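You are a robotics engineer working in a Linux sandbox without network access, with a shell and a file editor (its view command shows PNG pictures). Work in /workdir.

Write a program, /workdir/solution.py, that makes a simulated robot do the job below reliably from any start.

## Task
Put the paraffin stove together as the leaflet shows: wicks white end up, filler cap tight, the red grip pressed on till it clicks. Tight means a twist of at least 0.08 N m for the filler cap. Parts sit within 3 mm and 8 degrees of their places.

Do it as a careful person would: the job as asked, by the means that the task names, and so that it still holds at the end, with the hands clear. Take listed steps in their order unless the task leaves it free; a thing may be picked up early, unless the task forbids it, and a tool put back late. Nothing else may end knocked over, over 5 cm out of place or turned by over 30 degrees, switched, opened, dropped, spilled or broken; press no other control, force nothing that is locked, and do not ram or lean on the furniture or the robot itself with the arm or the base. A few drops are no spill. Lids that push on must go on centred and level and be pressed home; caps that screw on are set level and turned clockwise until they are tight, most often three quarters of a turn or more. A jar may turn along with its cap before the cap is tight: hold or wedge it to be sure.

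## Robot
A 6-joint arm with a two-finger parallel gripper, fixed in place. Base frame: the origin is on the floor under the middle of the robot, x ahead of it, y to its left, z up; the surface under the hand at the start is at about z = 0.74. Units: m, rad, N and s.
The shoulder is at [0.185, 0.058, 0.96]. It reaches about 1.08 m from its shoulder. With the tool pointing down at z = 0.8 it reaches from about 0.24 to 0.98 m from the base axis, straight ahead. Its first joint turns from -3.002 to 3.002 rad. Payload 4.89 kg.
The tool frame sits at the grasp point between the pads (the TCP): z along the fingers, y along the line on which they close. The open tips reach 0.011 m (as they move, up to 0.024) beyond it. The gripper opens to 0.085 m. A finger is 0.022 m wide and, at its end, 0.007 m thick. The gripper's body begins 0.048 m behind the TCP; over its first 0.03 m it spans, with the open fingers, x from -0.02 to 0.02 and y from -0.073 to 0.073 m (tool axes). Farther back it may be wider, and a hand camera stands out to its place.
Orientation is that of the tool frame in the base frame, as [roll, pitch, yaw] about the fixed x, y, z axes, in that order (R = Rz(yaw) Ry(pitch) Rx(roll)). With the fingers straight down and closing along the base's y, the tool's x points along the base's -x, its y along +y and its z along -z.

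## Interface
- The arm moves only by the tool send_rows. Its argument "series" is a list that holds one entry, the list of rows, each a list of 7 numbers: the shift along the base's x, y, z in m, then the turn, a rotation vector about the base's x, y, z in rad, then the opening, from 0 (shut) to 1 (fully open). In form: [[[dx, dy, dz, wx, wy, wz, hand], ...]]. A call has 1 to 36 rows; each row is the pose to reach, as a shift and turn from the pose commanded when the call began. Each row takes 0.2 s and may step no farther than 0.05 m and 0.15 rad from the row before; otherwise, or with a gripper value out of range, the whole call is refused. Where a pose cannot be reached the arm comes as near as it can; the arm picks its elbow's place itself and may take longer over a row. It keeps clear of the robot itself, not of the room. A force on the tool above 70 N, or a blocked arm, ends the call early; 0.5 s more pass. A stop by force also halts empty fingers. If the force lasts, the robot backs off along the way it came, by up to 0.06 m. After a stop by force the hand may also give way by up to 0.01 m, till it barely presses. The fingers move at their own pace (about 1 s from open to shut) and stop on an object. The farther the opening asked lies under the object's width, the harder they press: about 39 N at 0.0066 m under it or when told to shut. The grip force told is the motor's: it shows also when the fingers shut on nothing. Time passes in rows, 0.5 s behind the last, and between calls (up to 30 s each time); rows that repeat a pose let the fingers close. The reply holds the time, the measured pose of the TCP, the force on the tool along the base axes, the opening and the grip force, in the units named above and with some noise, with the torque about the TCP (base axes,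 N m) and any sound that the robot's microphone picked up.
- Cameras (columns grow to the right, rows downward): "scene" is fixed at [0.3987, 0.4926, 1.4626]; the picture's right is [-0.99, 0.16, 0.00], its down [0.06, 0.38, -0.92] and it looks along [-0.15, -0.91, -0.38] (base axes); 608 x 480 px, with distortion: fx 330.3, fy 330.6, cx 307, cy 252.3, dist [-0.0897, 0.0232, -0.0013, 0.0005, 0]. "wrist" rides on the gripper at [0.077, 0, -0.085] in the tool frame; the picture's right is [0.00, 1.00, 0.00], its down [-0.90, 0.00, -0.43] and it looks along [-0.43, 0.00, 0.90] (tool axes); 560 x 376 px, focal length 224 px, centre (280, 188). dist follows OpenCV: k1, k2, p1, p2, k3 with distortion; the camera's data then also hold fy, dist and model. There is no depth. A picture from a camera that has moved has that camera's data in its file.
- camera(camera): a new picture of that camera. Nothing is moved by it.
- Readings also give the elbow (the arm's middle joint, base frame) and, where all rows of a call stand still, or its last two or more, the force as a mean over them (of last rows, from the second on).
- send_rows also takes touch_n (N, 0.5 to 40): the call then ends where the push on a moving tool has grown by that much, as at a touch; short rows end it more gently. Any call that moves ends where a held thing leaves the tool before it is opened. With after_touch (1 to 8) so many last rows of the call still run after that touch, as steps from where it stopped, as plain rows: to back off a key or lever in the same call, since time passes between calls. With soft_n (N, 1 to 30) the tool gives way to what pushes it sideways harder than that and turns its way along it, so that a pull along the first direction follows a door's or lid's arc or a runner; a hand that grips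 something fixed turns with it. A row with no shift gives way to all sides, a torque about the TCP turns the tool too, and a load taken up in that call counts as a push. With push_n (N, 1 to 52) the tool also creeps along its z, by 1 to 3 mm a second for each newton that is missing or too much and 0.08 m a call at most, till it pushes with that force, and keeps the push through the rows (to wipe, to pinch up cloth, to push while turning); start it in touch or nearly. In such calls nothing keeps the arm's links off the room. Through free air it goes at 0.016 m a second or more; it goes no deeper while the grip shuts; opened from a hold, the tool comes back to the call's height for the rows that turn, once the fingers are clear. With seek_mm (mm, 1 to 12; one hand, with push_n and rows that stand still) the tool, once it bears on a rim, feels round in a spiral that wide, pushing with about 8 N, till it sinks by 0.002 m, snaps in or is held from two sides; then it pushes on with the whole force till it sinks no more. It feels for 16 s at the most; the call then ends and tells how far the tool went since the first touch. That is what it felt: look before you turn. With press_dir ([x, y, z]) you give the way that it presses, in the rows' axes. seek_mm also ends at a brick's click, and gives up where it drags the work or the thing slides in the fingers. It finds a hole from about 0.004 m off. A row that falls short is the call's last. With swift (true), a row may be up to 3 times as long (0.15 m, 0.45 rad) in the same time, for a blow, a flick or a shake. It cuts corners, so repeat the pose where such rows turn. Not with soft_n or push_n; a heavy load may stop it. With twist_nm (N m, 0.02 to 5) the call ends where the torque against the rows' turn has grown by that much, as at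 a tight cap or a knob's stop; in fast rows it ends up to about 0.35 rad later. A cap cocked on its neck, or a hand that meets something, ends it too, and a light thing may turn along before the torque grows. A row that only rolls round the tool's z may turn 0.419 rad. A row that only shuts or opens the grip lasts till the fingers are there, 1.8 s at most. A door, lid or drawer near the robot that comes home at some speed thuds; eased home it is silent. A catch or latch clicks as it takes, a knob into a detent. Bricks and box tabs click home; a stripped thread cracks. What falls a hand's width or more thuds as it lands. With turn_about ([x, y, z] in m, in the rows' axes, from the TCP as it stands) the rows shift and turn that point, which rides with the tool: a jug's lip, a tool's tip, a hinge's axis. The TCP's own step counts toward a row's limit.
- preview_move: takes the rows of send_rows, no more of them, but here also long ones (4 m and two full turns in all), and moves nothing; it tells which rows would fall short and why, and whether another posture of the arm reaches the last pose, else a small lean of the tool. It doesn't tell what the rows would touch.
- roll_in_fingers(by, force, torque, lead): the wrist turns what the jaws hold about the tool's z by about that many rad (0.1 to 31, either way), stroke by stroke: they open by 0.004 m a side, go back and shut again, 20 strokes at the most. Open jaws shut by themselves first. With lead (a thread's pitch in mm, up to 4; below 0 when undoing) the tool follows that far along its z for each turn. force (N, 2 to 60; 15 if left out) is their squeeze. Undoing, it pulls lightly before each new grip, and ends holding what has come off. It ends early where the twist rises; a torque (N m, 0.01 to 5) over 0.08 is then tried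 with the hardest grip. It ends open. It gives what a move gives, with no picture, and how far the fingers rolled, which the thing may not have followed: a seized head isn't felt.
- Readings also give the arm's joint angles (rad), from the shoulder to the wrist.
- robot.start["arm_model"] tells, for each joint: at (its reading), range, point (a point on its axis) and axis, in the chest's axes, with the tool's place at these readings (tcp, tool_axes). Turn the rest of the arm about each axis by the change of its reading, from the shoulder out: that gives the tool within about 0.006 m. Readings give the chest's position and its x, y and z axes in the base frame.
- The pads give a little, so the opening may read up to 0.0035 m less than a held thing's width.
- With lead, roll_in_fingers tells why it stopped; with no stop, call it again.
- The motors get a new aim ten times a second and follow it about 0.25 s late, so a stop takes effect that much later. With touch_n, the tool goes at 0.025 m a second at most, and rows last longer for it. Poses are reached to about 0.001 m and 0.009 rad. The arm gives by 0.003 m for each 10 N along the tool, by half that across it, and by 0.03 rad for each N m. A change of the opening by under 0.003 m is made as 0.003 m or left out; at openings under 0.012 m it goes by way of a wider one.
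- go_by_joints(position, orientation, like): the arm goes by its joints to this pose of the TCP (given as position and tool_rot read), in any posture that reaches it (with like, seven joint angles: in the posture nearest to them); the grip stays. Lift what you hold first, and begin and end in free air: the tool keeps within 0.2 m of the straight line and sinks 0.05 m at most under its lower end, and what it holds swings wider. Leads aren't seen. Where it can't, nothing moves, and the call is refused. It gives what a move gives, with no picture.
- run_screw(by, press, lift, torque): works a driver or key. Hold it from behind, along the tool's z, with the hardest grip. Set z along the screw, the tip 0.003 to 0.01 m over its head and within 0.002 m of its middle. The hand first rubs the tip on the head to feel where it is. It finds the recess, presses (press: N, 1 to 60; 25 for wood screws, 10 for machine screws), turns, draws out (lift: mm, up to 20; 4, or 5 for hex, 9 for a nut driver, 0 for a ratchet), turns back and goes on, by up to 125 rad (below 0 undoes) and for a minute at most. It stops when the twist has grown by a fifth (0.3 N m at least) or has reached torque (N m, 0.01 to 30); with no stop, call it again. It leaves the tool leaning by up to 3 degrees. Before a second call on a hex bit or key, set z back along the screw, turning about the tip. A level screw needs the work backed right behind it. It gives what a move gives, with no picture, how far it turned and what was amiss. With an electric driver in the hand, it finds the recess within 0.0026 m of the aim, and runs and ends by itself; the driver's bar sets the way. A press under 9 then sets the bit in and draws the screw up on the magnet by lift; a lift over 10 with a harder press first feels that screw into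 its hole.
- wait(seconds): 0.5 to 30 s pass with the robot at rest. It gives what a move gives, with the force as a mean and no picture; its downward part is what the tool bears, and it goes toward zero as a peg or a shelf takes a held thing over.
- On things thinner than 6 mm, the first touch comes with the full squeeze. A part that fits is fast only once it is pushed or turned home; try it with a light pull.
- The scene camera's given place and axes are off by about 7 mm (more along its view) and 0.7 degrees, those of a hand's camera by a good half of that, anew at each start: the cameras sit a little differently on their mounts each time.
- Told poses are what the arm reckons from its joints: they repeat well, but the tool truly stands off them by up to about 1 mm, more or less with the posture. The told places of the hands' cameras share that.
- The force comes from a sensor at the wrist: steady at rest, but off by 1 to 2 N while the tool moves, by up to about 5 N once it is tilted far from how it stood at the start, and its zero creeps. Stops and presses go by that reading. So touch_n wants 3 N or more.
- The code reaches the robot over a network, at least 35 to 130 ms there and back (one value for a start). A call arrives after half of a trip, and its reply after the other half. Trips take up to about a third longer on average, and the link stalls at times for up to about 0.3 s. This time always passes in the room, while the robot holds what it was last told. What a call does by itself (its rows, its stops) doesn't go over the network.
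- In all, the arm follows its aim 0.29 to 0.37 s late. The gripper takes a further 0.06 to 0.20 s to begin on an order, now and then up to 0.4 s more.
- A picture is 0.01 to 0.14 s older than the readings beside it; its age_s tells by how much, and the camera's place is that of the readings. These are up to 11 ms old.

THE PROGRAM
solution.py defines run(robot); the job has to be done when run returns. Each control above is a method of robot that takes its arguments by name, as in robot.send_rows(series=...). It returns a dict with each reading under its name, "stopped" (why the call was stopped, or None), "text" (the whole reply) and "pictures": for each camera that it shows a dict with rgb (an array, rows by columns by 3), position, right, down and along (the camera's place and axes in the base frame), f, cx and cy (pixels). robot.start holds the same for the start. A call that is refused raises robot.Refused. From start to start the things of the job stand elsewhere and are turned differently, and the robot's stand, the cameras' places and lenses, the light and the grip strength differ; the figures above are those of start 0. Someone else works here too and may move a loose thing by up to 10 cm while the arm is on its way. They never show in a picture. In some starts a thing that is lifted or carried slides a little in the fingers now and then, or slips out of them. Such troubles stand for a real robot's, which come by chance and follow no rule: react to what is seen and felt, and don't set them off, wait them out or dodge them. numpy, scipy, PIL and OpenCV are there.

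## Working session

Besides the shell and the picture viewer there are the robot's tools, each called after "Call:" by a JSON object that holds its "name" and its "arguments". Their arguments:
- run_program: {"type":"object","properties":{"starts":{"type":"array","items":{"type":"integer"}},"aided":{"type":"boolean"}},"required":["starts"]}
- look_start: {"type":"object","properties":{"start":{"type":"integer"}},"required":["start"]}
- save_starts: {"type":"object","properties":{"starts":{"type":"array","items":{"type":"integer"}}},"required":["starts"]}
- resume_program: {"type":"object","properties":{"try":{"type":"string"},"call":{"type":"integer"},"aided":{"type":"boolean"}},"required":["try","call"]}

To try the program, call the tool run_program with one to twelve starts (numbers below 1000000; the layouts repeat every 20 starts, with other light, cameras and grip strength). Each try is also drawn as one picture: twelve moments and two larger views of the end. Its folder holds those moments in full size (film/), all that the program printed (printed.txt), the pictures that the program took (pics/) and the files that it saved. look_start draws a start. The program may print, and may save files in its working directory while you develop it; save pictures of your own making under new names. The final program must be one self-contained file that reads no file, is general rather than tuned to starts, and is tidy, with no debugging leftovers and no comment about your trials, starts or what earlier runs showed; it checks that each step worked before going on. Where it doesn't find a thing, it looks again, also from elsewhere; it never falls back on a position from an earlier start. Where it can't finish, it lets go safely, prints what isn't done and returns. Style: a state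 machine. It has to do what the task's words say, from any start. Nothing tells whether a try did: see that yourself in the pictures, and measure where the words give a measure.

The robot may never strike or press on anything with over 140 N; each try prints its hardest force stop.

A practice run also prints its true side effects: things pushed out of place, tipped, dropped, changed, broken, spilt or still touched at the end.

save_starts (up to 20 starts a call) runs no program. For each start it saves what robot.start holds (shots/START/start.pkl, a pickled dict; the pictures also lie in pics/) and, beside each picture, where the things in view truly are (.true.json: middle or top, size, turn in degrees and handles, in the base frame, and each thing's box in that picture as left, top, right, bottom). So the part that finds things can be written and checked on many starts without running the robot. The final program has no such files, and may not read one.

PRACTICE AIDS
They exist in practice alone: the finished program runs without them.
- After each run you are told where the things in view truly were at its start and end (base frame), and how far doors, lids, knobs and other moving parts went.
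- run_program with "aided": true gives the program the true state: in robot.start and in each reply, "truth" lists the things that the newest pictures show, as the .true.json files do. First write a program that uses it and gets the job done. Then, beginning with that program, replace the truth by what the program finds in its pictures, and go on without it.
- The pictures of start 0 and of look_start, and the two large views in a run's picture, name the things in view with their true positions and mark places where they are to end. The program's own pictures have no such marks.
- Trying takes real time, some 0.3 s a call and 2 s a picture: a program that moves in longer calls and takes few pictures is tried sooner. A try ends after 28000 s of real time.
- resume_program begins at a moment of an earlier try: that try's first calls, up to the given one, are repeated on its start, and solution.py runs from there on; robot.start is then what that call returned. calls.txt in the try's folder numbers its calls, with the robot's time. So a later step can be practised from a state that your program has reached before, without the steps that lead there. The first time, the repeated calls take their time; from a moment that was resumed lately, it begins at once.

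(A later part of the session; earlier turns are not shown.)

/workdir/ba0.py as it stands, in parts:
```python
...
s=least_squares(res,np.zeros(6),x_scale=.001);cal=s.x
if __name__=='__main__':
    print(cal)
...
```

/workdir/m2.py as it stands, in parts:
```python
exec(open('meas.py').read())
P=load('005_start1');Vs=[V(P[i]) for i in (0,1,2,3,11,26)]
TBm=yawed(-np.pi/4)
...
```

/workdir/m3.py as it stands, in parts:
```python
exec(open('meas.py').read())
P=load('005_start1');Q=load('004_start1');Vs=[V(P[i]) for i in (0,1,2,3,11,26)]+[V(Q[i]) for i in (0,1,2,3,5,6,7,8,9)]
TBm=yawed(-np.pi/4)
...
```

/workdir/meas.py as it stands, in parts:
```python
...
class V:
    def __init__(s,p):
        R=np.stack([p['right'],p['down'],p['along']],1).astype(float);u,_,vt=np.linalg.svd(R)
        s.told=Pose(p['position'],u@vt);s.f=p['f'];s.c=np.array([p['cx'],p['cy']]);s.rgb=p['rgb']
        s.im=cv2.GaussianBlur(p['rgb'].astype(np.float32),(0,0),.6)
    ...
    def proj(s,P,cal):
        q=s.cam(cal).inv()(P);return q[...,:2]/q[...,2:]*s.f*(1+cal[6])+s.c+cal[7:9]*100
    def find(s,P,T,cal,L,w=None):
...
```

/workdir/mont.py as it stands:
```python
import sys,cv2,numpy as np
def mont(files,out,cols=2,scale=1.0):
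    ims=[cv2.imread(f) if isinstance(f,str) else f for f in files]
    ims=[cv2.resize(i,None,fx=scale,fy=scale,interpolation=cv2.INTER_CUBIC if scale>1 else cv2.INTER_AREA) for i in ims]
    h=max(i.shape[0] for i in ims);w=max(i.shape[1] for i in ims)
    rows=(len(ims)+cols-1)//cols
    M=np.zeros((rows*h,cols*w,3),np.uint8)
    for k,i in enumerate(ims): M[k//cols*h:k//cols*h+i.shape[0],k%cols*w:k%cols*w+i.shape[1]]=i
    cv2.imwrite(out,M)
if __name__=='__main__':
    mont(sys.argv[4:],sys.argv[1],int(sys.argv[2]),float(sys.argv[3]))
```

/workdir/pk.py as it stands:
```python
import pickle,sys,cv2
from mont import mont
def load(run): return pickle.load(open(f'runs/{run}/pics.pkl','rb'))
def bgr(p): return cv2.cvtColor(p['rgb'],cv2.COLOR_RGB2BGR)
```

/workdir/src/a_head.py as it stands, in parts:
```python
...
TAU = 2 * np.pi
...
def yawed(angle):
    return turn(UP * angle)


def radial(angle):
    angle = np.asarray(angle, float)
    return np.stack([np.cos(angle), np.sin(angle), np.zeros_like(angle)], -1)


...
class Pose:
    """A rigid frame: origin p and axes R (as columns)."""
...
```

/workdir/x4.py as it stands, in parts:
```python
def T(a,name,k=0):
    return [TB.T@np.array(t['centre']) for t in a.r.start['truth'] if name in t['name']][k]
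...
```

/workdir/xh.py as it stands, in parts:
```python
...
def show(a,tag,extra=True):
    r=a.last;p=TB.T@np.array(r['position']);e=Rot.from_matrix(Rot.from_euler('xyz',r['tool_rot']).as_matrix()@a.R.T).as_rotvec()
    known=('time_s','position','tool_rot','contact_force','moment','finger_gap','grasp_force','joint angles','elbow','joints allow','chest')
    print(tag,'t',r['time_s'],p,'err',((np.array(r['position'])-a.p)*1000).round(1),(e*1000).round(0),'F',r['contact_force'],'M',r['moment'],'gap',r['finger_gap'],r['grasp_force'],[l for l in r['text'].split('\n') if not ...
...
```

Call:
{"name": "run_program", "arguments": {"starts": [1], "aided": true}}

```text
start 1: the program ran to its end; ended at 208 s after 161 calls; force stops 0; side effects: none; picture: runs/006_start1/film.png
truly, at the start (base frame, m): stove wick middle [0.606, -0.217, 0.77], turned -135.0 degrees; stove wick middle [0.585, -0.238, 0.77], turned -135.0 degrees; stove wick middle [0.564, -0.26, 0.77], turned -135.0 degrees; stove wick middle [0.542, -0.281, 0.77], turned -135.0 degrees; stove wick middle [0.582, -0.193, 0.77], turned -135.0 degrees; stove wick middle [0.561, -0.214, 0.77], turned -135.0 degrees; stove wick middle [0.54, -0.235, 0.77], turned -135.0 degrees; stove wick middle [0.518, -0.257, 0.77], turned -135.0 degrees; small pierced sleeve middle [0.306, -0.639, 0.777], turned -137.0 degrees; large pierced sleeve middle [0.235, -0.88, 0.78], turned 33.0 degrees; heat shield middle [0.387, -0.769, 0.789], turned -140.0 degrees; flame spreader middle [0.181, -0.713, 0.753], turned 12.0 degrees; stove post middle [0.71, -0.158, 0.816], turned -135.0 degrees; stove post middle [0.735, -0.184, 0.816], turned -135.0 degrees; stove post middle [0.761, -0.209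, 0.816], turned -135.0 degrees; pot ring middle [0.68, -0.346, 0.75], turned 138.0 degrees
truly, at the end (base frame, m): stove wick middle [0.606, -0.217, 0.77], turned -135.0 degrees; stove wick middle [0.585, -0.238, 0.77], turned -135.0 degrees; stove wick middle [0.564, -0.26, 0.77], turned -135.0 degrees; stove wick middle [0.542, -0.281, 0.77], turned -135.0 degrees; stove wick middle [0.582, -0.193, 0.77], turned -135.0 degrees; stove wick middle [0.561, -0.214, 0.77], turned -135.0 degrees; stove wick middle [0.54, -0.235, 0.77], turned -135.0 degrees; stove wick middle [0.518, -0.257, 0.77], turned -135.0 degrees; small pierced sleeve middle [0.484, -0.513, 0.867], turned -136.0 degrees; large pierced sleeve middle [0.232, -0.858, 0.78], turned 32.0 degrees; heat shield middle [0.485, -0.513, 0.879], turned -141.0 degrees; flame spreader middle [0.483, -0.514, 0.911], turned 12.0 degrees; stove post middle [0.385, -0.539, 0.871], turned -75.0 degrees; stove post middle [0.511, -0.413, 0.871], turned 165.0 degrees; stove post middle [0.557, -0.586, 0.871], turned -135.0 degrees; pot ring middle [0.68, -0.346, 0.75], turned 138.0 degrees
 now lies on the row's line, as far along as the tool got
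post touch t 146.9 [ 0.6556 -0.1088  0.9351] err [0. 0. 0.] [0. 0. 0.] F [0.6, 0.1, 1.2] M [-0.05, 0.05, 0.0] gap 0.0175 36.1 ["stopped in row 19: the force on the tool changed by as much as was asked; the commanded pose now lies on the row's line, as far along as the tool got"]
    stove post [ 0.6541 -0.1096  0.871 ] 0 -75.0 [0.795, 0.947]
    stove post [0.6498 0.3896 0.816 ] 0 -135.0 [0.74, 0.892]
    stove post [0.6859 0.3903 0.816 ] 0 -135.0 [0.74, 0.892]
post grip t 157.8 [0.6502 0.3897 0.8798] err [ 0.3 -0.2 -0.2] [-1.  4.  4.] F [0.1, 0.2, 0.4] M [-0.04, 0.01, 0.02] gap 0.0175 36.0 ['mean force: [0.14, 0.33, 0.17]']
    stove post [ 0.6534 -0.1089  0.871 ] 0 -75.0 [0.795, 0.947]
    stove post [0.6562 0.0693 0.902 ] 0 165.0 [0.826, 0.978]
    stove post [0.6859 0.3903 0.816 ] 0 -135.0 [0.74, 0.892]
STOP stopped in row 20: the force on the tool changed by as much as was asked; the commanded pose now lies on the row's line, as far along as the tool got
post touch t 170.8 [0.6563 0.0689 0.9347] err [0. 0. 0.] [0. 0. 0.] F [0.4, 0.5, 0.2] M [-0.16, 0.03, -0.01] gap 0.0175 35.6 ["stopped in row 20: the force on the tool changed by as much as was asked; the commanded pose now lies on the row's line, as far along as the tool got"]
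    stove post [ 0.6534 -0.1089  0.871 ] 0 -75.0 [0.795, 0.947]
    stove post [0.6534 0.0693 0.871 ] 0 165.0 [0.795, 0.947]
    stove post [0.6859 0.3903 0.816 ] 0 -135.0 [0.74, 0.892]
post grip t 180.7 [0.6856 0.3909 0.8797] err [ 0.2  0.6 -0.3] [-5. -5. -3.] F [-0.1, 0.5, 0.1] M [-0.07, -0.02, 0.01] gap 0.0175 35.9 ['mean force: [-0.04, 0.47, -0.05]']
    stove post [ 0.6534 -0.1089  0.871 ] 0 -75.0 [0.795, 0.947]
    stove post [0.6534 0.0693 0.871 ] 0 165.0 [0.795, 0.947]
    stove post [ 0.8096 -0.0205  0.902 ] 0 -135.0 [0.826, 0.978]
STOP stopped in row 20: the force on the tool changed by as much as was asked; the commanded pose now lies on the row's line, as far along as the tool got
post touch t 194.1 [ 0.8096 -0.0201  0.9348] err [0. 0. 0.] [0. 0. 0.] F [0.7, 0.6, 0.1] M [-0.15, 0.01, 0.02] gap 0.0175 35.5 ["stopped in row 20: the force on the tool changed by as much as was asked; the commanded pose now lies on the row's line, as far along as the tool got"]
    stove post [ 0.6534 -0.1089  0.871 ] 0 -75.0 [0.795, 0.947]
    stove post [0.6534 0.0693 0.871 ] 0 165.0 [0.795, 0.947]
    stove post [ 0.8082 -0.0205  0.871 ] 0 -135.0 [0.795, 0.947]
[0.7255 0.2362]
```

```bash
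cd /workdir; grep -v '^STOP' runs/006_start1/printed.txt | head -62 | sed -e 's/stopped in row \([0-9]*\): the force.*got/STOP\1/' | cut -c1-260; python3 -c "
from pk import *
P=load('006_start1');print(len(P))
mont([bgr(P[i])[:330,60:500] for i in (4,6,7,8,10,11,13,14,16,17,18,19,20,22,25,26)],'v/a.png',4,1.05)
mont([bgr(P[i])[:330,60:500] for i in (27,28,30,31,32,33,-3,-2,-1)],'v/b.png',3,1.3)"
```

```text
grip grip t 9.2 [ 0.5885 -0.2414  0.77  ] err [ 0.1  0.  -0. ] [ 0. -2. -0.] F [0.1, 0.2, -0.4] M [-0.03, 0.03, 0.0] gap 0.0218 36.1 ['mean force: [0.18, 0.29, -0.21]']
grip touch t 17.8 [ 0.5722 -0.0202  0.8395] err [0. 0. 0.] [0. 0. 0.] F [0.0, 0.5, 1.1] M [-0.1, -0.04, 0.01] gap 0.0218 35.4 ["STOP14"]
press t 19.1 [ 0.5723 -0.0203  0.8394] err [ 0.  -0.1  1.9] [0. 0. 0.] F [-0.2, 0.9, 5.0] M [-0.05, -0.01, 0.01] gap 0.0218 35.4 ['mean force: [-0.22, 1.1, 4.87]']
press t 20.5 [ 0.5725 -0.0204  0.8394] err [ 0.1 -0.3  3.9] [0. 0. 0.] F [-0.7, 2.1, 9.8] M [0.01, 0.04, 0.01] gap 0.0218 35.9 ['mean force: [-0.68, 2.18, 9.71]']
press t 21.8 [ 0.5725 -0.0204  0.8393] err [ 0.1 -0.3  5.8] [0. 0. 0.] F [-1.1, 3.8, 15.4] M [0.01, 0.08, 0.01] gap 0.0218 35.4 ['mean force: [-1.4, 3.82, 14.97]']
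press t 23.2 [ 0.5725 -0.0204  0.8392] err [ 0.1 -0.3  7.7] [0. 0. 0.] F [-2.0, 4.8, 20.3] M [0.09, 0.07, 0.01] gap 0.0218 35.9 ['mean force: [-1.82, 4.89, 19.75]']
press t 24.5 [ 0.572  -0.0204  0.838 ] err [-0.2  0.   8.5] [0. 0. 0.] F [-1.9, 5.0, 23.0] M [0.15, 0.11, 0.02] gap 0.0218 35.7 ['mean force: [-1.95, 5.25, 22.85]', 'heard: snap']
press t 25.9 [ 0.5722 -0.0202  0.8366] err [0.  0.  9.1] [-1. -1.  2.] F [-1.2, 5.3, 24.7] M [0.04, 0.13, 0.02] gap 0.0218 36.4 ['mean force: [-1.22, 5.24, 24.49]']
press t 27.2 [ 0.5725 -0.02    0.8352] err [ 0.4 -0.1  9.7] [-1. -1.  2.] F [-1.4, 4.9, 24.6] M [0.04, 0.1, 0.03] gap 0.0218 36.1 ['mean force: [-1.52, 5.06, 24.64]']
press t 28.6 [ 0.5729 -0.0204  0.833 ] err [ 0.4 -0.6  9.5] [-2. -4.  2.] F [0.9, 4.5, 25.0] M [0.02, -0.01, 0.03] gap 0.0218 35.8 ['mean force: [0.89, 4.56, 24.76]']
press t 29.9 [ 0.5731 -0.0202  0.8314] err [ 0.7 -0.6  9.9] [-4. -3.  2.] F [0.3, 2.8, 25.1] M [0.01, 0.05, 0.02] gap 0.0218 35.1 ['mean force: [0.42, 2.85, 24.86]']
press t 31.3 [ 0.573  -0.0201  0.8307] err [ 0.7 -0.5 11.2] [-4. -3.  2.] F [-0.2, 3.3, 27.3] M [0.02, 0.03, 0.02] gap 0.0215 36.1 ['mean force: [-0.01, 3.19, 27.18]']
press t 32.6 [ 0.573  -0.0202  0.8291] err [ 0.6 -0.6 11.6] [-4. -3.  2.] F [0.3, 4.0, 28.6] M [0.01, 0.13, 0.04] gap 0.0215 35.7 ['mean force: [0.15, 3.87, 28.18]']
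press t 34.0 [ 0.5733 -0.0201  0.8272] err [ 0.9 -0.7 11.7] [-4. -3.  2.] F [0.0, 4.3, 29.2] M [-0.04, 0.09, 0.04] gap 0.0215 36.4 ['mean force: [0.07, 4.32, 29.27]']
press t 35.3 [ 0.5737 -0.0202  0.8255] err [ 1.1 -1.1 12. ] [-4. -3.  2.] F [0.2, 3.8, 29.1] M [0.02, 0.1, 0.03] gap 0.0215 35.3 ['mean force: [0.05, 3.72, 29.56]']
press t 36.7 [ 0.5737 -0.02    0.8217] err [ 1.2 -0.9 10.2] [-4. -2.  2.] F [0.8, 2.1, 24.5] M [0.0, 0.11, 0.02] gap 0.0211 35.6 ['mean force: [0.76, 2.33, 25.36]']
back t 38.1 [ 0.5737 -0.02    0.8217] err [ 1.2 -0.9  0.2] [-4. -1. -0.] F [5.7, -3.4, 1.6] M [-0.16, 0.01, 0.01] gap 0.0211 36.0 ['mean force: [5.58, -3.41, 2.19]']
open t 39.9 [ 0.5737 -0.02    0.8217] err [ 1.2 -0.9  0.2] [-4. -1. -0.] F [0.2, 0.6, -0.1] M [-0.08, 0.04, 0.01] gap 0.0406 0.0 ['mean force: [0.22, 0.33, 0.1]']
small grip t 49.9 [ 0.6681 -0.2355  0.81  ] err [-0.1  0.1  0. ] [-0.  0.  2.] F [0.1, 0.3, 0.7] M [-0.01, 0.01, 0.01] gap 0.0659 35.1 ['mean force: [0.1, 0.76, 0.72]']
lift t 52.4 [ 0.6679 -0.235   0.9997] err [ 0.1  0.5 -0.3] [-0.  0.  2.] F [0.3, 0.4, -1.1] M [-0.06, 0.06, 0.01] gap 0.0659 34.7 ['mean force: [0.2, 0.96, -0.87]']
    small pierced sleeve [ 0.6689 -0.2348  0.967 ] 0 -137.0 [0.929, 1.005]
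    small pierced sleeve [ 0.7078 -0.0205  0.882 ] 0 -137.0 [0.844, 0.92]
touch t 59.1 [ 0.706  -0.0199  0.9003] err [0. 0. 0.] [0. 0. 0.] F [0.2, -0.4, 1.0] M [-0.03, -0.05, 0.01] gap 0.0659 34.9 ["STOP11"]
    small pierced sleeve [ 0.7064 -0.0205  0.868 ] 1 -137.0 [0.83, 0.906]
    small pierced sleeve [ 0.7057 -0.0198  0.867 ] 0 -136.0 [0.83, 0.905]
flame grip t 70.7 [ 0.6329 -0.3763  0.7774] err [ 0.4 -0.6  0.1] [ 1.  0. -0.] F [-0.5, 0.0, 0.7] M [0.02, -0.09, 0.0] gap 0.0152 35.9 ['mean force: [-0.12, 0.19, 0.83]']
lift t 73.4 [ 0.6327 -0.3765  1.0007] err [ 0.2 -0.6  0.7] [-0.  2. -0.] F [-0.5, 0.3, -1.3] M [-0.02, -0.07, 0.0] gap 0.0152 36.1 ['mean force: [-0.14, 0.42, -0.79]']
    flame spreader [ 0.635  -0.3762  0.976 ] 0 11.0 [0.963, 0.989]
    flame spreader [ 0.7106 -0.0205  0.929 ] 0 11.0 [0.916, 0.942]
touch t 80.6 [ 0.7076 -0.0207  0.94  ] err [0. 0. 0.] [0. 0. 0.] F [-0.1, 0.8, 1.1] M [-0.1, -0.02, 0.01] gap 0.0152 36.0 ["STOP11"]
    flame spreader [ 0.7106 -0.0205  0.916 ] 5 12.0 [0.899, 0.933]
    flame spreader [ 0.705  -0.0191  0.911 ] 0 12.0 [0.898, 0.924]
large grip t 92.1 [ 0.7844 -0.3799  0.8258] err [ 8.6 14.3  1.6] [-6. -1.  1.] F [0.7, 1.0, 5.5] M [-0.01, -0.01, 0.01] gap 0.0265 22.9 ['mean force: [0.72, 1.13, 6.02]']
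lift t 93.3 [ 0.7843 -0.3802  0.913 ] err [0. 0. 0.] [0. 0. 0.] F [0.4, 0.4, -1.0] M [-0.05, 0.05, 0.0] gap 0.0265 22.9 ['stopped in row 3: the held thing left the tool; the commanded pose is now the measured one']
    large pierced sleeve [ 0.7707 -0.4426  0.78  ] 0 32.0 [0.74, 0.82]
    large pierced sleeve [ 0.7707 -0.4426  0.78  ] 0 32.0 [0.74, 0.82]
touch t 101.5 [0.7077 0.0398 0.9089] err [ 0.6 -0.4 -0.3] [0. 0. 0.] F [0.5, 0.8, 0.1] M [-0.11, 0.07, 0.02] gap 0.0265 22.3 []
    large pierced sleeve [ 0.7707 -0.4426  0.78  ] 0 32.0 [0.74, 0.82]
    large pierced sleeve [ 0.7707 -0.4426  0.78  ] 0 32.0 [0.74, 0.82]
heat grip t 113.0 [ 0.8177 -0.1888  0.8424] err [0.4 0.  0.2] [-1. -2.  2.] F [0.9, 0.3, 0.7] M [0.12, 0.19, 0.01] gap 0.0031 31.3 ['mean force: [0.47, 0.35, 0.37]']
lift t 115.7 [ 0.8176 -0.1889  1.0696] err [ 0.3  0.  -0.4] [ 1. -4. -0.] F [-0.1, 1.0, -3.0] M [-0.03, -0.12, 0.0] gap 0.0031 31.3 ['mean force: [-0.13, 1.15, -2.23]']
    heat shield [ 0.8174 -0.2687  1.015 ] 1 -140.0 [0.965, 1.066]
    heat shield [ 0.7064 -0.0191  0.893 ] 1 -140.0 [0.843, 0.943]
touch t 122.8 [0.7068 0.0602 0.9322] err [0. 0. 0.] [0. 0. 0.] F [-0.8, 0.5, 0.2] M [-0.12, -0.05, -0.06] gap 0.0031 31.5 ["STOP11"]
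    heat shield [ 0.7057 -0.0198  0.879 ] 0 -141.0 [0.83, 0.928]
    heat shield [ 0.7057 -0.0198  0.879 ] 0 -141.0 [0.83, 0.928]
post grip t 133.2 [0.6142 0.391  0.8801] err [0.8 0.2 0.1] [ 4. -1. -2.] F [0.1, 0.4, 0.6] M [-0.05, -0.01, 0.0] gap 0.0175 36.1 ['mean force: [0.03, 0.53, 0.35]']
    stove post [ 0.6562 -0.1089  0.901 ] 0 -75.0 [0.825, 0.977]
    stove post [0.6498 0.3896 0.816 ] 0 -135.0 [0.74, 0.892]
    stove post [0.6859 0.3903 0.816 ] 0 -135.0 [0.74, 0.892]
post touch t 146.9 [ 0.6556 -0.1088  0.9351] err [0. 0. 0.] [0. 0. 0.] F [0.6, 0.1, 1.2] M [-0.05, 0.05, 0.0] gap 0.0175 36.1 ["STOP19"]
    stove post [ 0.6541 -0.1096  0.871 ] 0 -75.0 [0.795, 0.947]
    stove post [0.6498 0.3896 0.816 ] 0 -135.0 [0.74, 0.892]
    stove post [0.6859 0.3903 0.816 ] 0 -135.0 [0.74, 0.892]
post grip t 157.8 [0.6502 0.3897 0.8798] err [ 0.3 -0.2 -0.2] [-1.  4.  4.] F [0.1, 0.2, 0.4] M [-0.04, 0.01, 0.02] gap 0.0175 36.0 ['mean force: [0.14, 0.33, 0.17]']
    stove post [ 0.6534 -0.1089  0.871 ] 0 -75.0 [0.795, 0.947]
    stove post [0.6562 0.0693 0.902 ] 0 165.0 [0.826, 0.978]
    stove post [0.6859 0.3903 0.816 ] 0 -135.0 [0.74, 0.892]
post touch t 170.8 [0.6563 0.0689 0.9347] err [0. 0. 0.] [0. 0. 0.] F [0.4, 0.5, 0.2] M [-0.16, 0.03, -0.01] gap 0.0175 35.6 ["STOP20"]
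    stove post [ 0.6534 -0.1089  0.871 ] 0 -75.0 [0.795, 0.947]
    stove post [0.6534 0.0693 0.871 ] 0 165.0 [0.795, 0.947]
    stove post [0.6859 0.3903 0.816 ] 0 -135.0 [0.74, 0.892]
53
```

View /workdir/v/a.png

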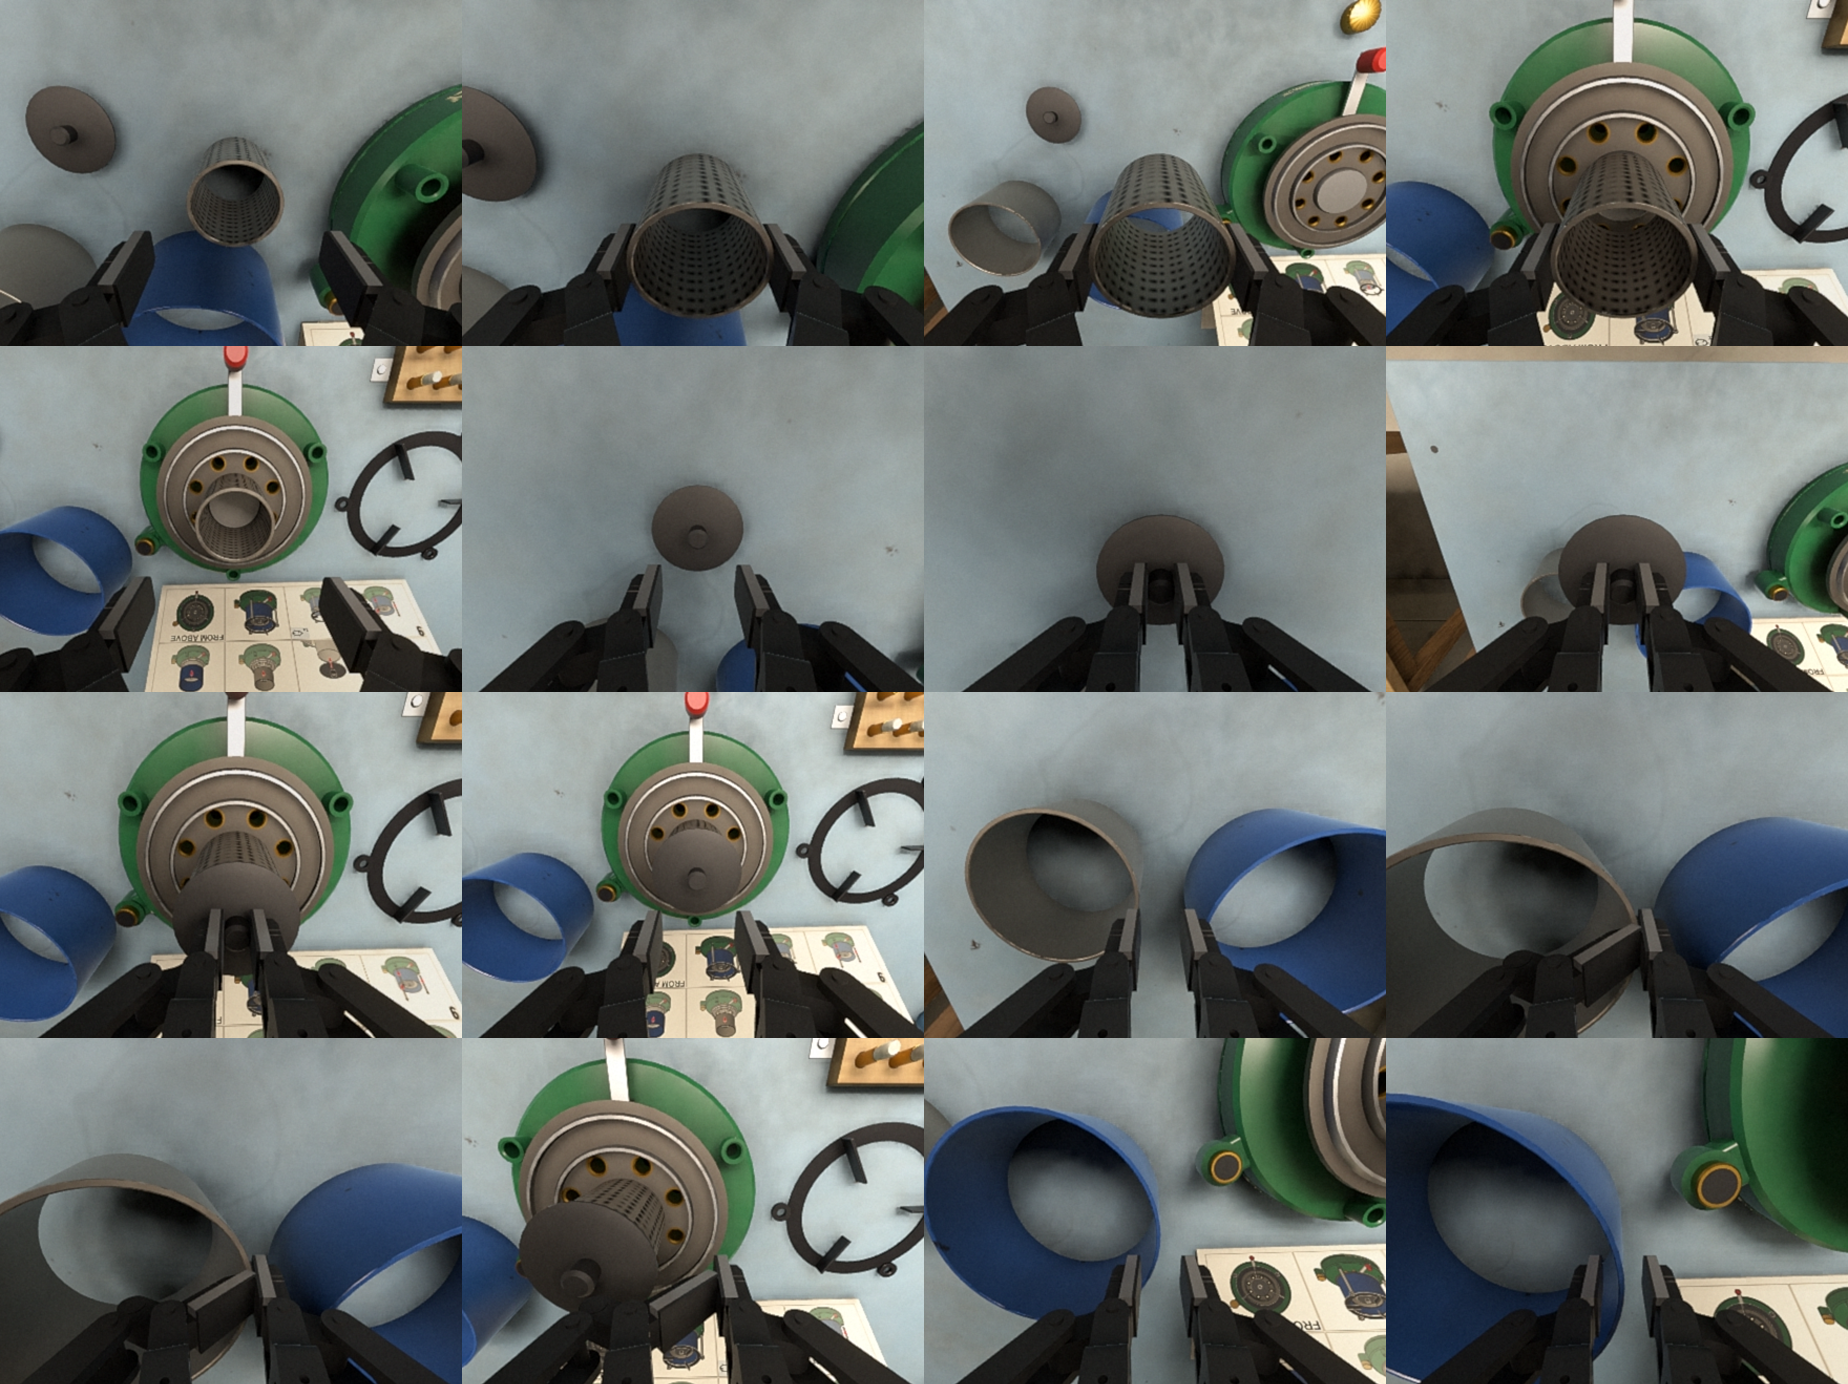

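View /workdir/v/b.png

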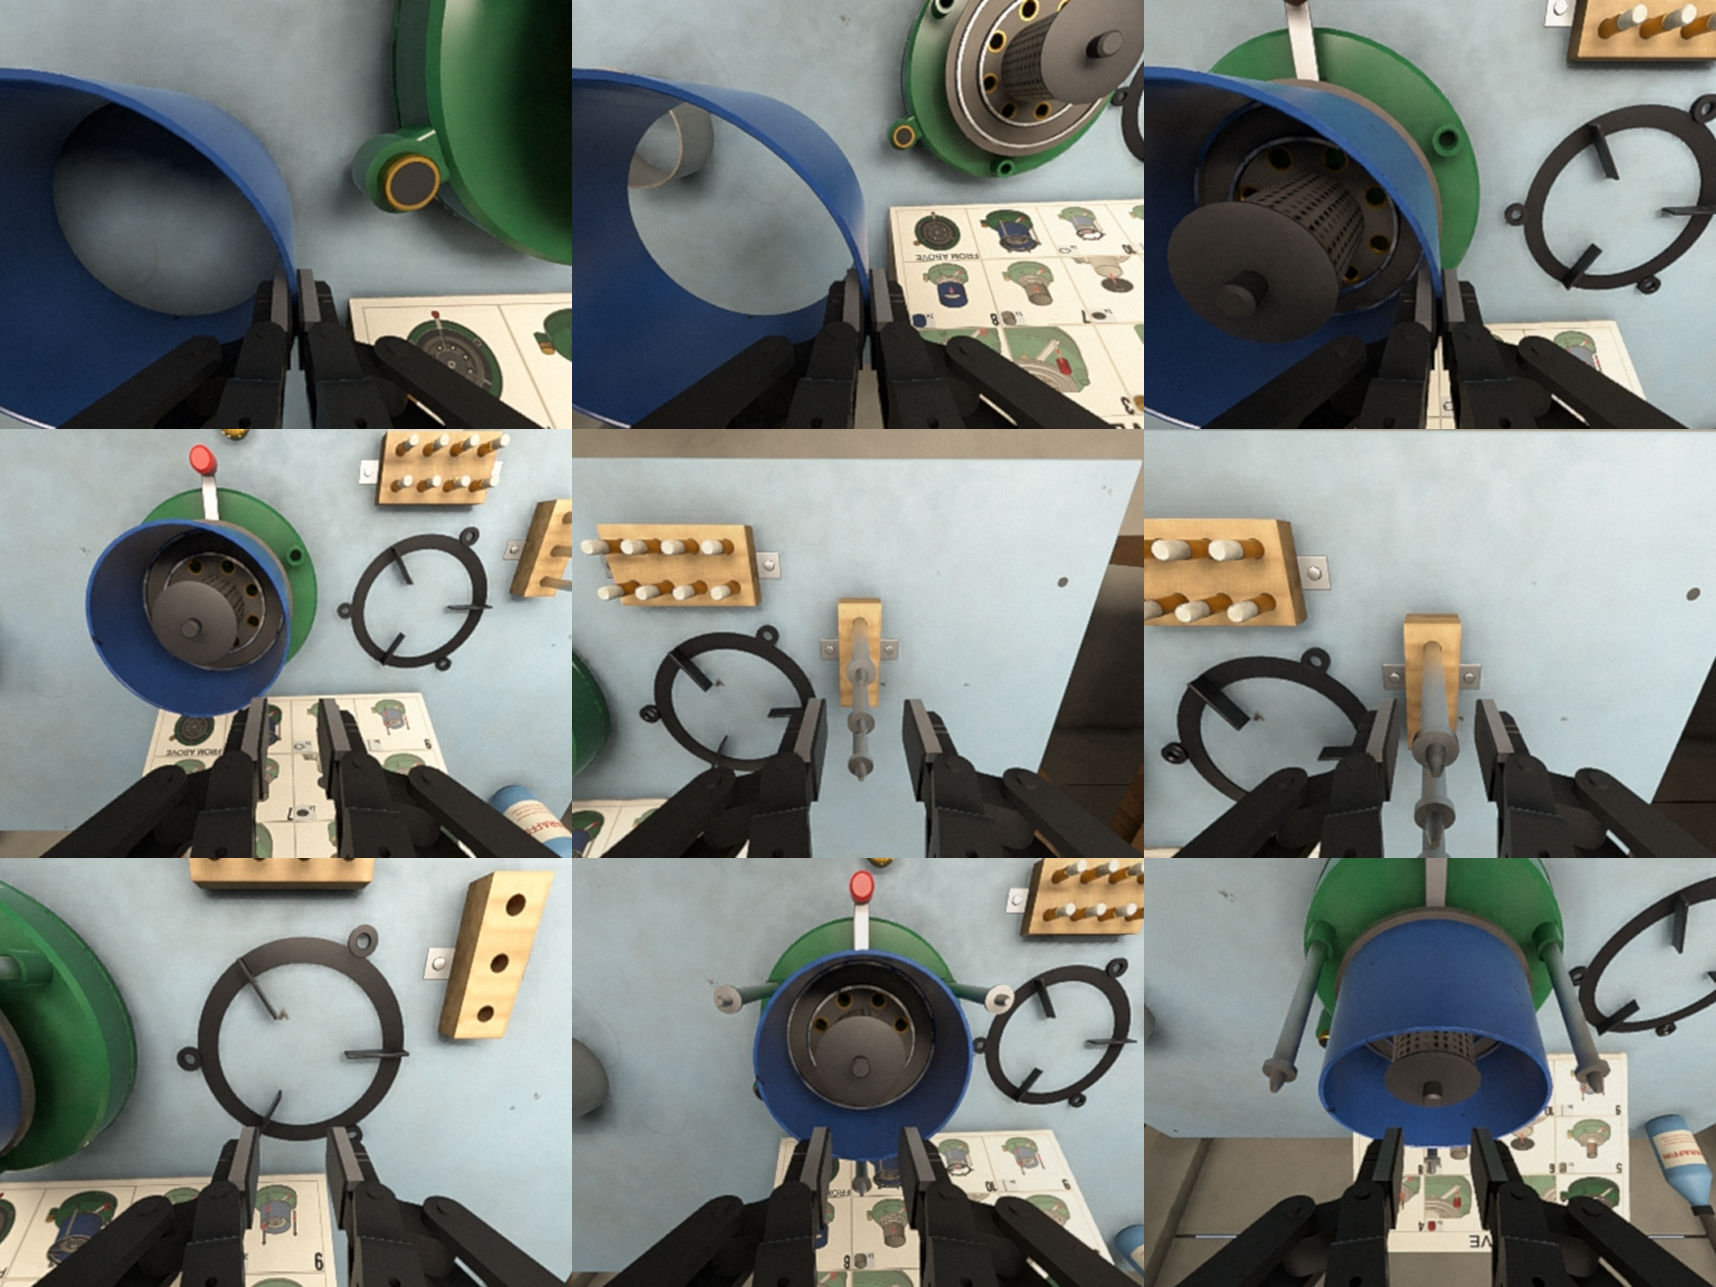

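```bash
cd /workdir; cat > m5.py <<'E'
exec(open('meas.py').read())
TBm=yawed(-np.pi/4)
cal=np.array([-0.0034,0.005,-0.0007,0.0065,0.0041,-0.0019,0.0021,0,0])
def toolpose(p):
    r=p['reading'];return Pose(r['position'],Rotation.from_euler('xyz',r['tool_rot']).as_matrix())
def fitc(p,c,r,z,w=None,Ls=(14,6,3,1.5),free=False):
    v=V(p);a=np.arange(120)*TAU/120;x=np.r_[(TBm@[*c,0])[:2],r]
    for L in Ls:
        f=lambda x:np.r_[x[:2],z]+radial(a)*x[2]
        ok,m,n=v.find(f(x),radial(a+np.pi/2),cal,L,w)
        x=least_squares(lambda x:np.r_[((v.proj(f(x),cal)-m)*n).sum(1)[ok],(x[2]-r)*(10 if free else 1e4)],x,loss='cauchy',f_scale=.5,x_scale=.001).x
    return (TBm.T@np.r_[x[:2],0])[:2],round(x[2],4),ok.sum()
if __name__=='__main__':
    A=load('004_start1');B=load('005_start1');C=load('006_start1')
    for nm,p in (('4/20',A[20]),('6/4',C[4]),('6/7',C[7]),('6/11',C[11])): print('spreader',nm,fitc(p,(.632,-.376),.037,.748,[.3,.3,.3],free=True))
    for nm,p in (('4/20',A[20]),('6/7',C[7]),('6/18',C[18])): print('large',nm,fitc(p,(.788,-.456),.061,.82,[-1,0,1],free=True))
    for nm,p in (('4/20',A[20]),('6/4',C[4]),('6/5',C[5]),('6/6',C[6])): print('small',nm,fitc(p,(.668,-.2355),.033,.815,[-1,0,1],Ls=(5,3,1.5),free=True),(TBm.T@toolpose(p).p))
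    ims=[]
    for p,g in ((B[3],0),(B[0],.085)):
        v=V(p);T=toolpose(p);im=cv2.resize(np.clip(v.rgb[...,::-1]*2.,0,255).astype(np.uint8),None,fx=5,fy=5,interpolation=cv2.INTER_CUBIC)
        tp=.024 if g==0 else .011
        for sx in (1,-1):
          for sy in (1,-1):
            for y in (g/2,g/2+.007):
              for z in (tp,tp-.0375):
                q=v.proj(T([sx*.011,sy*y,z]),cal);cv2.circle(im,tuple(((q+.5)*5-.5).round().astype(int).tolist()),3,(255,0,255),-1)
        ims.append(im[950:1600,(1100 if g==0 else 700):(1800 if g==0 else 2200)])
    cv2.imwrite('v/a.png',np.hstack(ims))
E
python3 m5.py
```

```text
spreader 4/20 (array([ 0.6337, -0.3764]), np.float64(0.0369), np.int64(120))
spreader 6/4 (array([ 0.6336, -0.3764]), np.float64(0.0374), np.int64(120))
spreader 6/7 (array([ 0.6337, -0.3762]), np.float64(0.037), np.int64(120))
spreader 6/11 (array([ 0.6337, -0.3764]), np.float64(0.0371), np.int64(120))
large 4/20 (array([ 0.7901, -0.4558]), np.float64(0.061), np.int64(48))
large 6/7 (array([ 0.7913, -0.4544]), np.float64(0.0626), np.int64(21))
large 6/18 (array([ 0.7905, -0.4559]), np.float64(0.0607), np.int64(73))Traceback (most recent call last):
  File "/workdir/m5.py", line 17, in <module>
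    for nm,p in (('4/20',A[20]),('6/4',C[4]),('6/5',C[5]),('6/6',C[6])): print('small',nm,fitc(p,(.668,-.2355),.033,.815,[-1,0,1],Ls=(5,3,1.5),free=True),(TBm.T@toolpose(p).p))
                                                                                                                                                                 ~~~~~~~~^^^
  File "/workdir/m5.py", line 5, in toolpose
    r=p['reading'];return Pose(r['position'],Rotation.from_euler('xyz',r['tool_rot']).as_matrix())
                               ~^^^^^^^^^^^^
KeyError: 'position'
```

View /workdir/v/a.png

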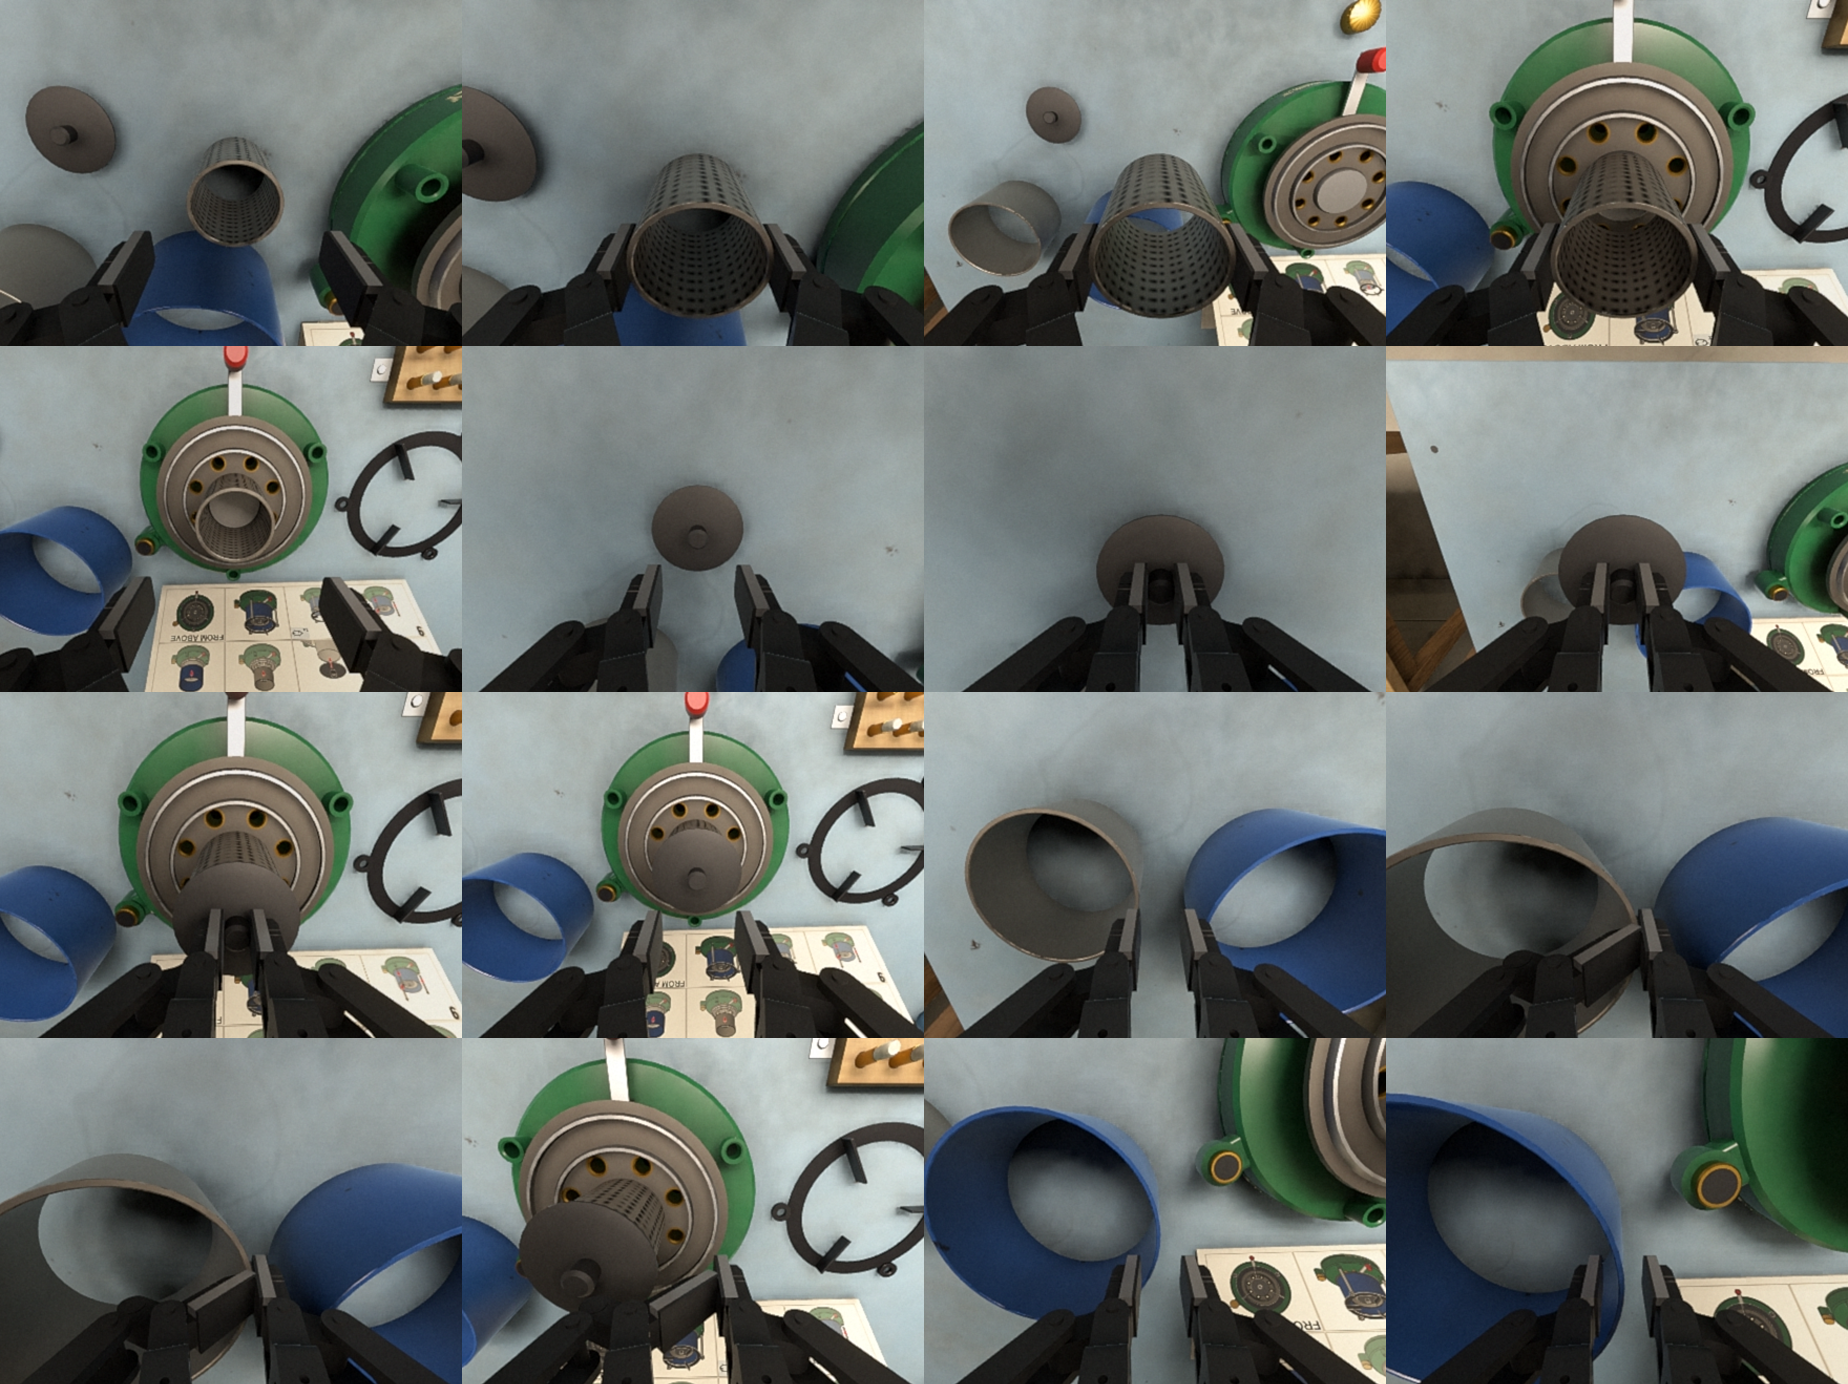

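```bash
cd /workdir; python3 - <<'E'
s=open('m5.py').read()
s=s.replace("""    r=p['reading'];return Pose(r['position'],Rotation.from_euler('xyz',r['tool_rot']).as_matrix())""","""    return V(p).told@MOUNT.inv()""")
s=s.replace("def toolpose","""import pickle
st=pickle.load(open('shots/1/start.pkl','rb'))
MOUNT=Pose(st['position'],Rotation.from_euler('xyz',st['tool_rot']).as_matrix()).inv()@V(st['pictures']['wrist']).told
def toolpose""")
s=s.replace("    for nm,p in (('4/20',A[20]),('6/4',C[4]),('6/7'","    print(B[0]['reading'].keys(),B[0]['reading']['text'])\n    for nm,p in (('4/20',A[20]),('6/4',C[4]),('6/7'")
open('m5.py','w').write(s)
E
python3 m5.py | grep -v -e '^spreader' -e '^large'
```

```text
dict_keys(['stopped', 'text', 'taken', 'truth']) taken
small 4/20 (array([ 0.6708, -0.236 ]), np.float64(0.0332), np.int64(120)) [ 0.6978 -0.3687  0.976 ]
small 6/4 (array([ 0.6707, -0.2361]), np.float64(0.033), np.int64(118)) [ 0.6689 -0.2346  0.8696]
small 6/5 (array([ 0.6703, -0.2358]), np.float64(0.0331), np.int64(69)) [ 0.6688 -0.2342  0.81  ]
small 6/6 (array([ 0.6703, -0.2355]), np.float64(0.0331), np.int64(71)) [ 0.6687 -0.2342  0.8102]
```

View /workdir/v/a.png

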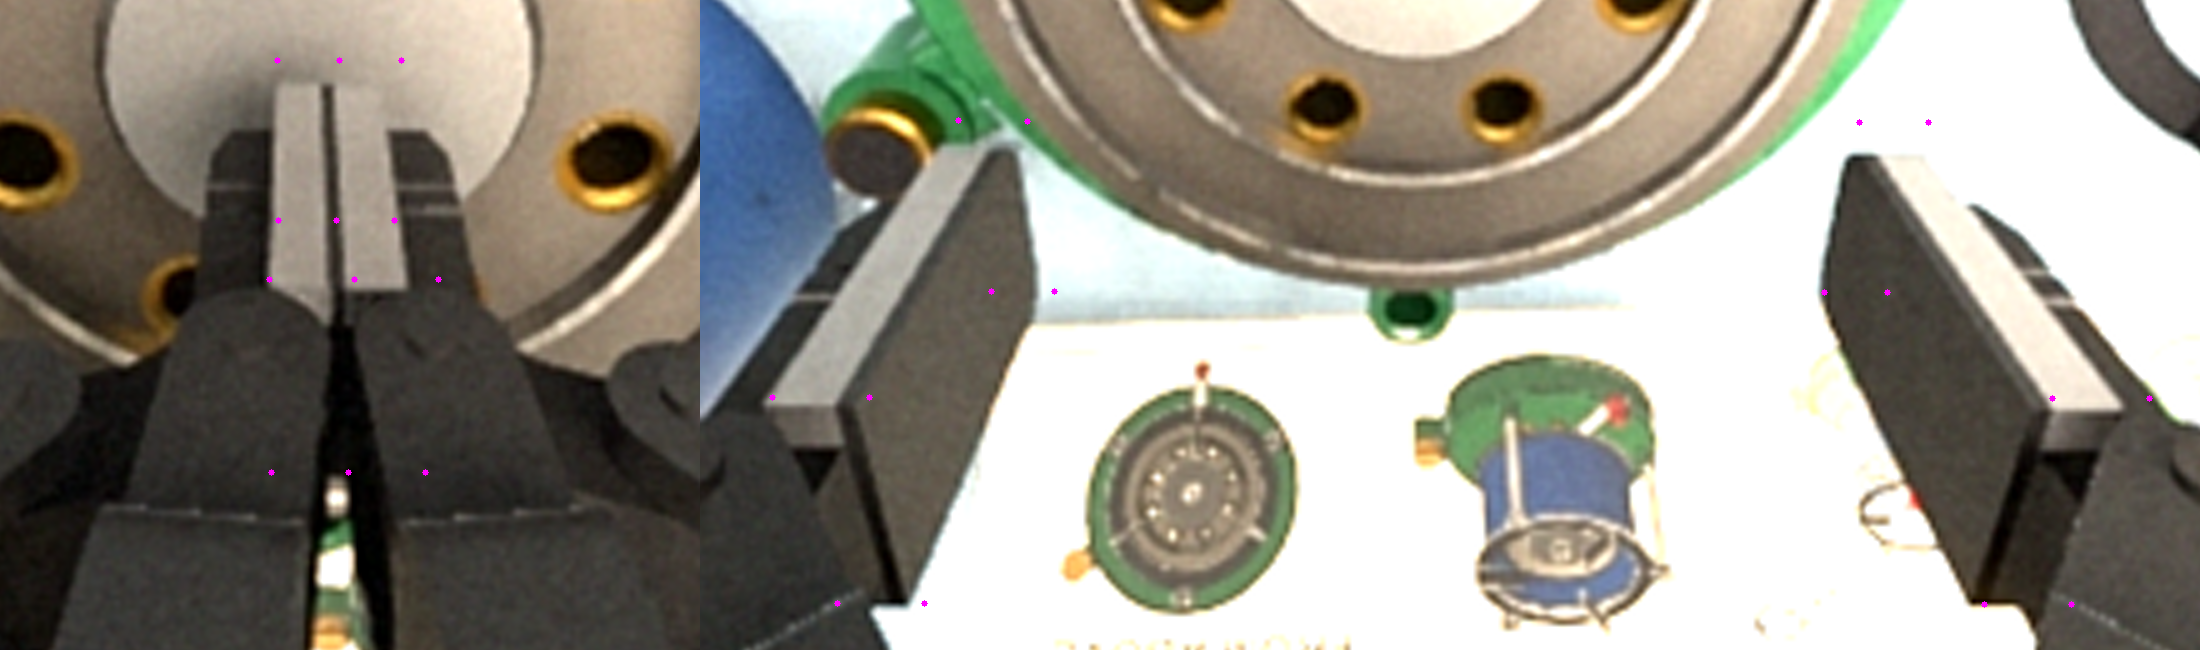

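```bash
cd /workdir; python3 -c "
import json,cv2,numpy as np
from mont import mont
for s in range(20):
    t=json.load(open(f'shots/{s}/pics/000_scene.true.json'))['things']
    print(s,len(t),set(x['tilt'] for x in t),set(tuple(x['size']) for x in t)-{(0.011, 0.011, 0.059),(0.066, 0.066, 0.075),(0.122, 0.122, 0.08),(0.164, 0.164, 0.098),(0.074, 0.074, 0.026),(0.018, 0.018, 0.152),(0.201, 0.208, 0.021)},end='; ')
a=cv2.imread('shots/2/pics/000_scene.png')[0:240,40:280];b=cv2.imread('shots/4/pics/000_scene.png')[0:240,220:460]
c=cv2.imread('shots/10/pics/000_scene.png');d=cv2.imread('shots/5/pics/000_scene.png')
mont([cv2.resize(a,(608,608)),cv2.resize(b,(608,608)),c],'v/a.png',3)
"; ls runs/006_start1/film
```

```text
0 16 {0} set(); 1 16 {0} set(); 2 16 {0} set(); 3 16 {0} set(); 4 16 {0} set(); 5 16 {0} set(); 6 16 {0} set(); 7 16 {0} set(); 8 16 {0} set(); 9 16 {0} set(); 10 16 {0} set(); 11 16 {0} set(); 12 16 {0} set(); 13 16 {0} set(); 14 16 {0} set(); 15 16 {0} set(); 16 16 {0} set(); 17 16 {0} set(); 18 16 {0} set(); 19 16 {0} set(); 00_0s.png
01_19s.png
02_30s.png
03_46s.png
04_66s.png
05_82s.png
06_93s.png
07_111s.png
08_132s.png
09_156s.png
10_176s.png
11_208s.png
```

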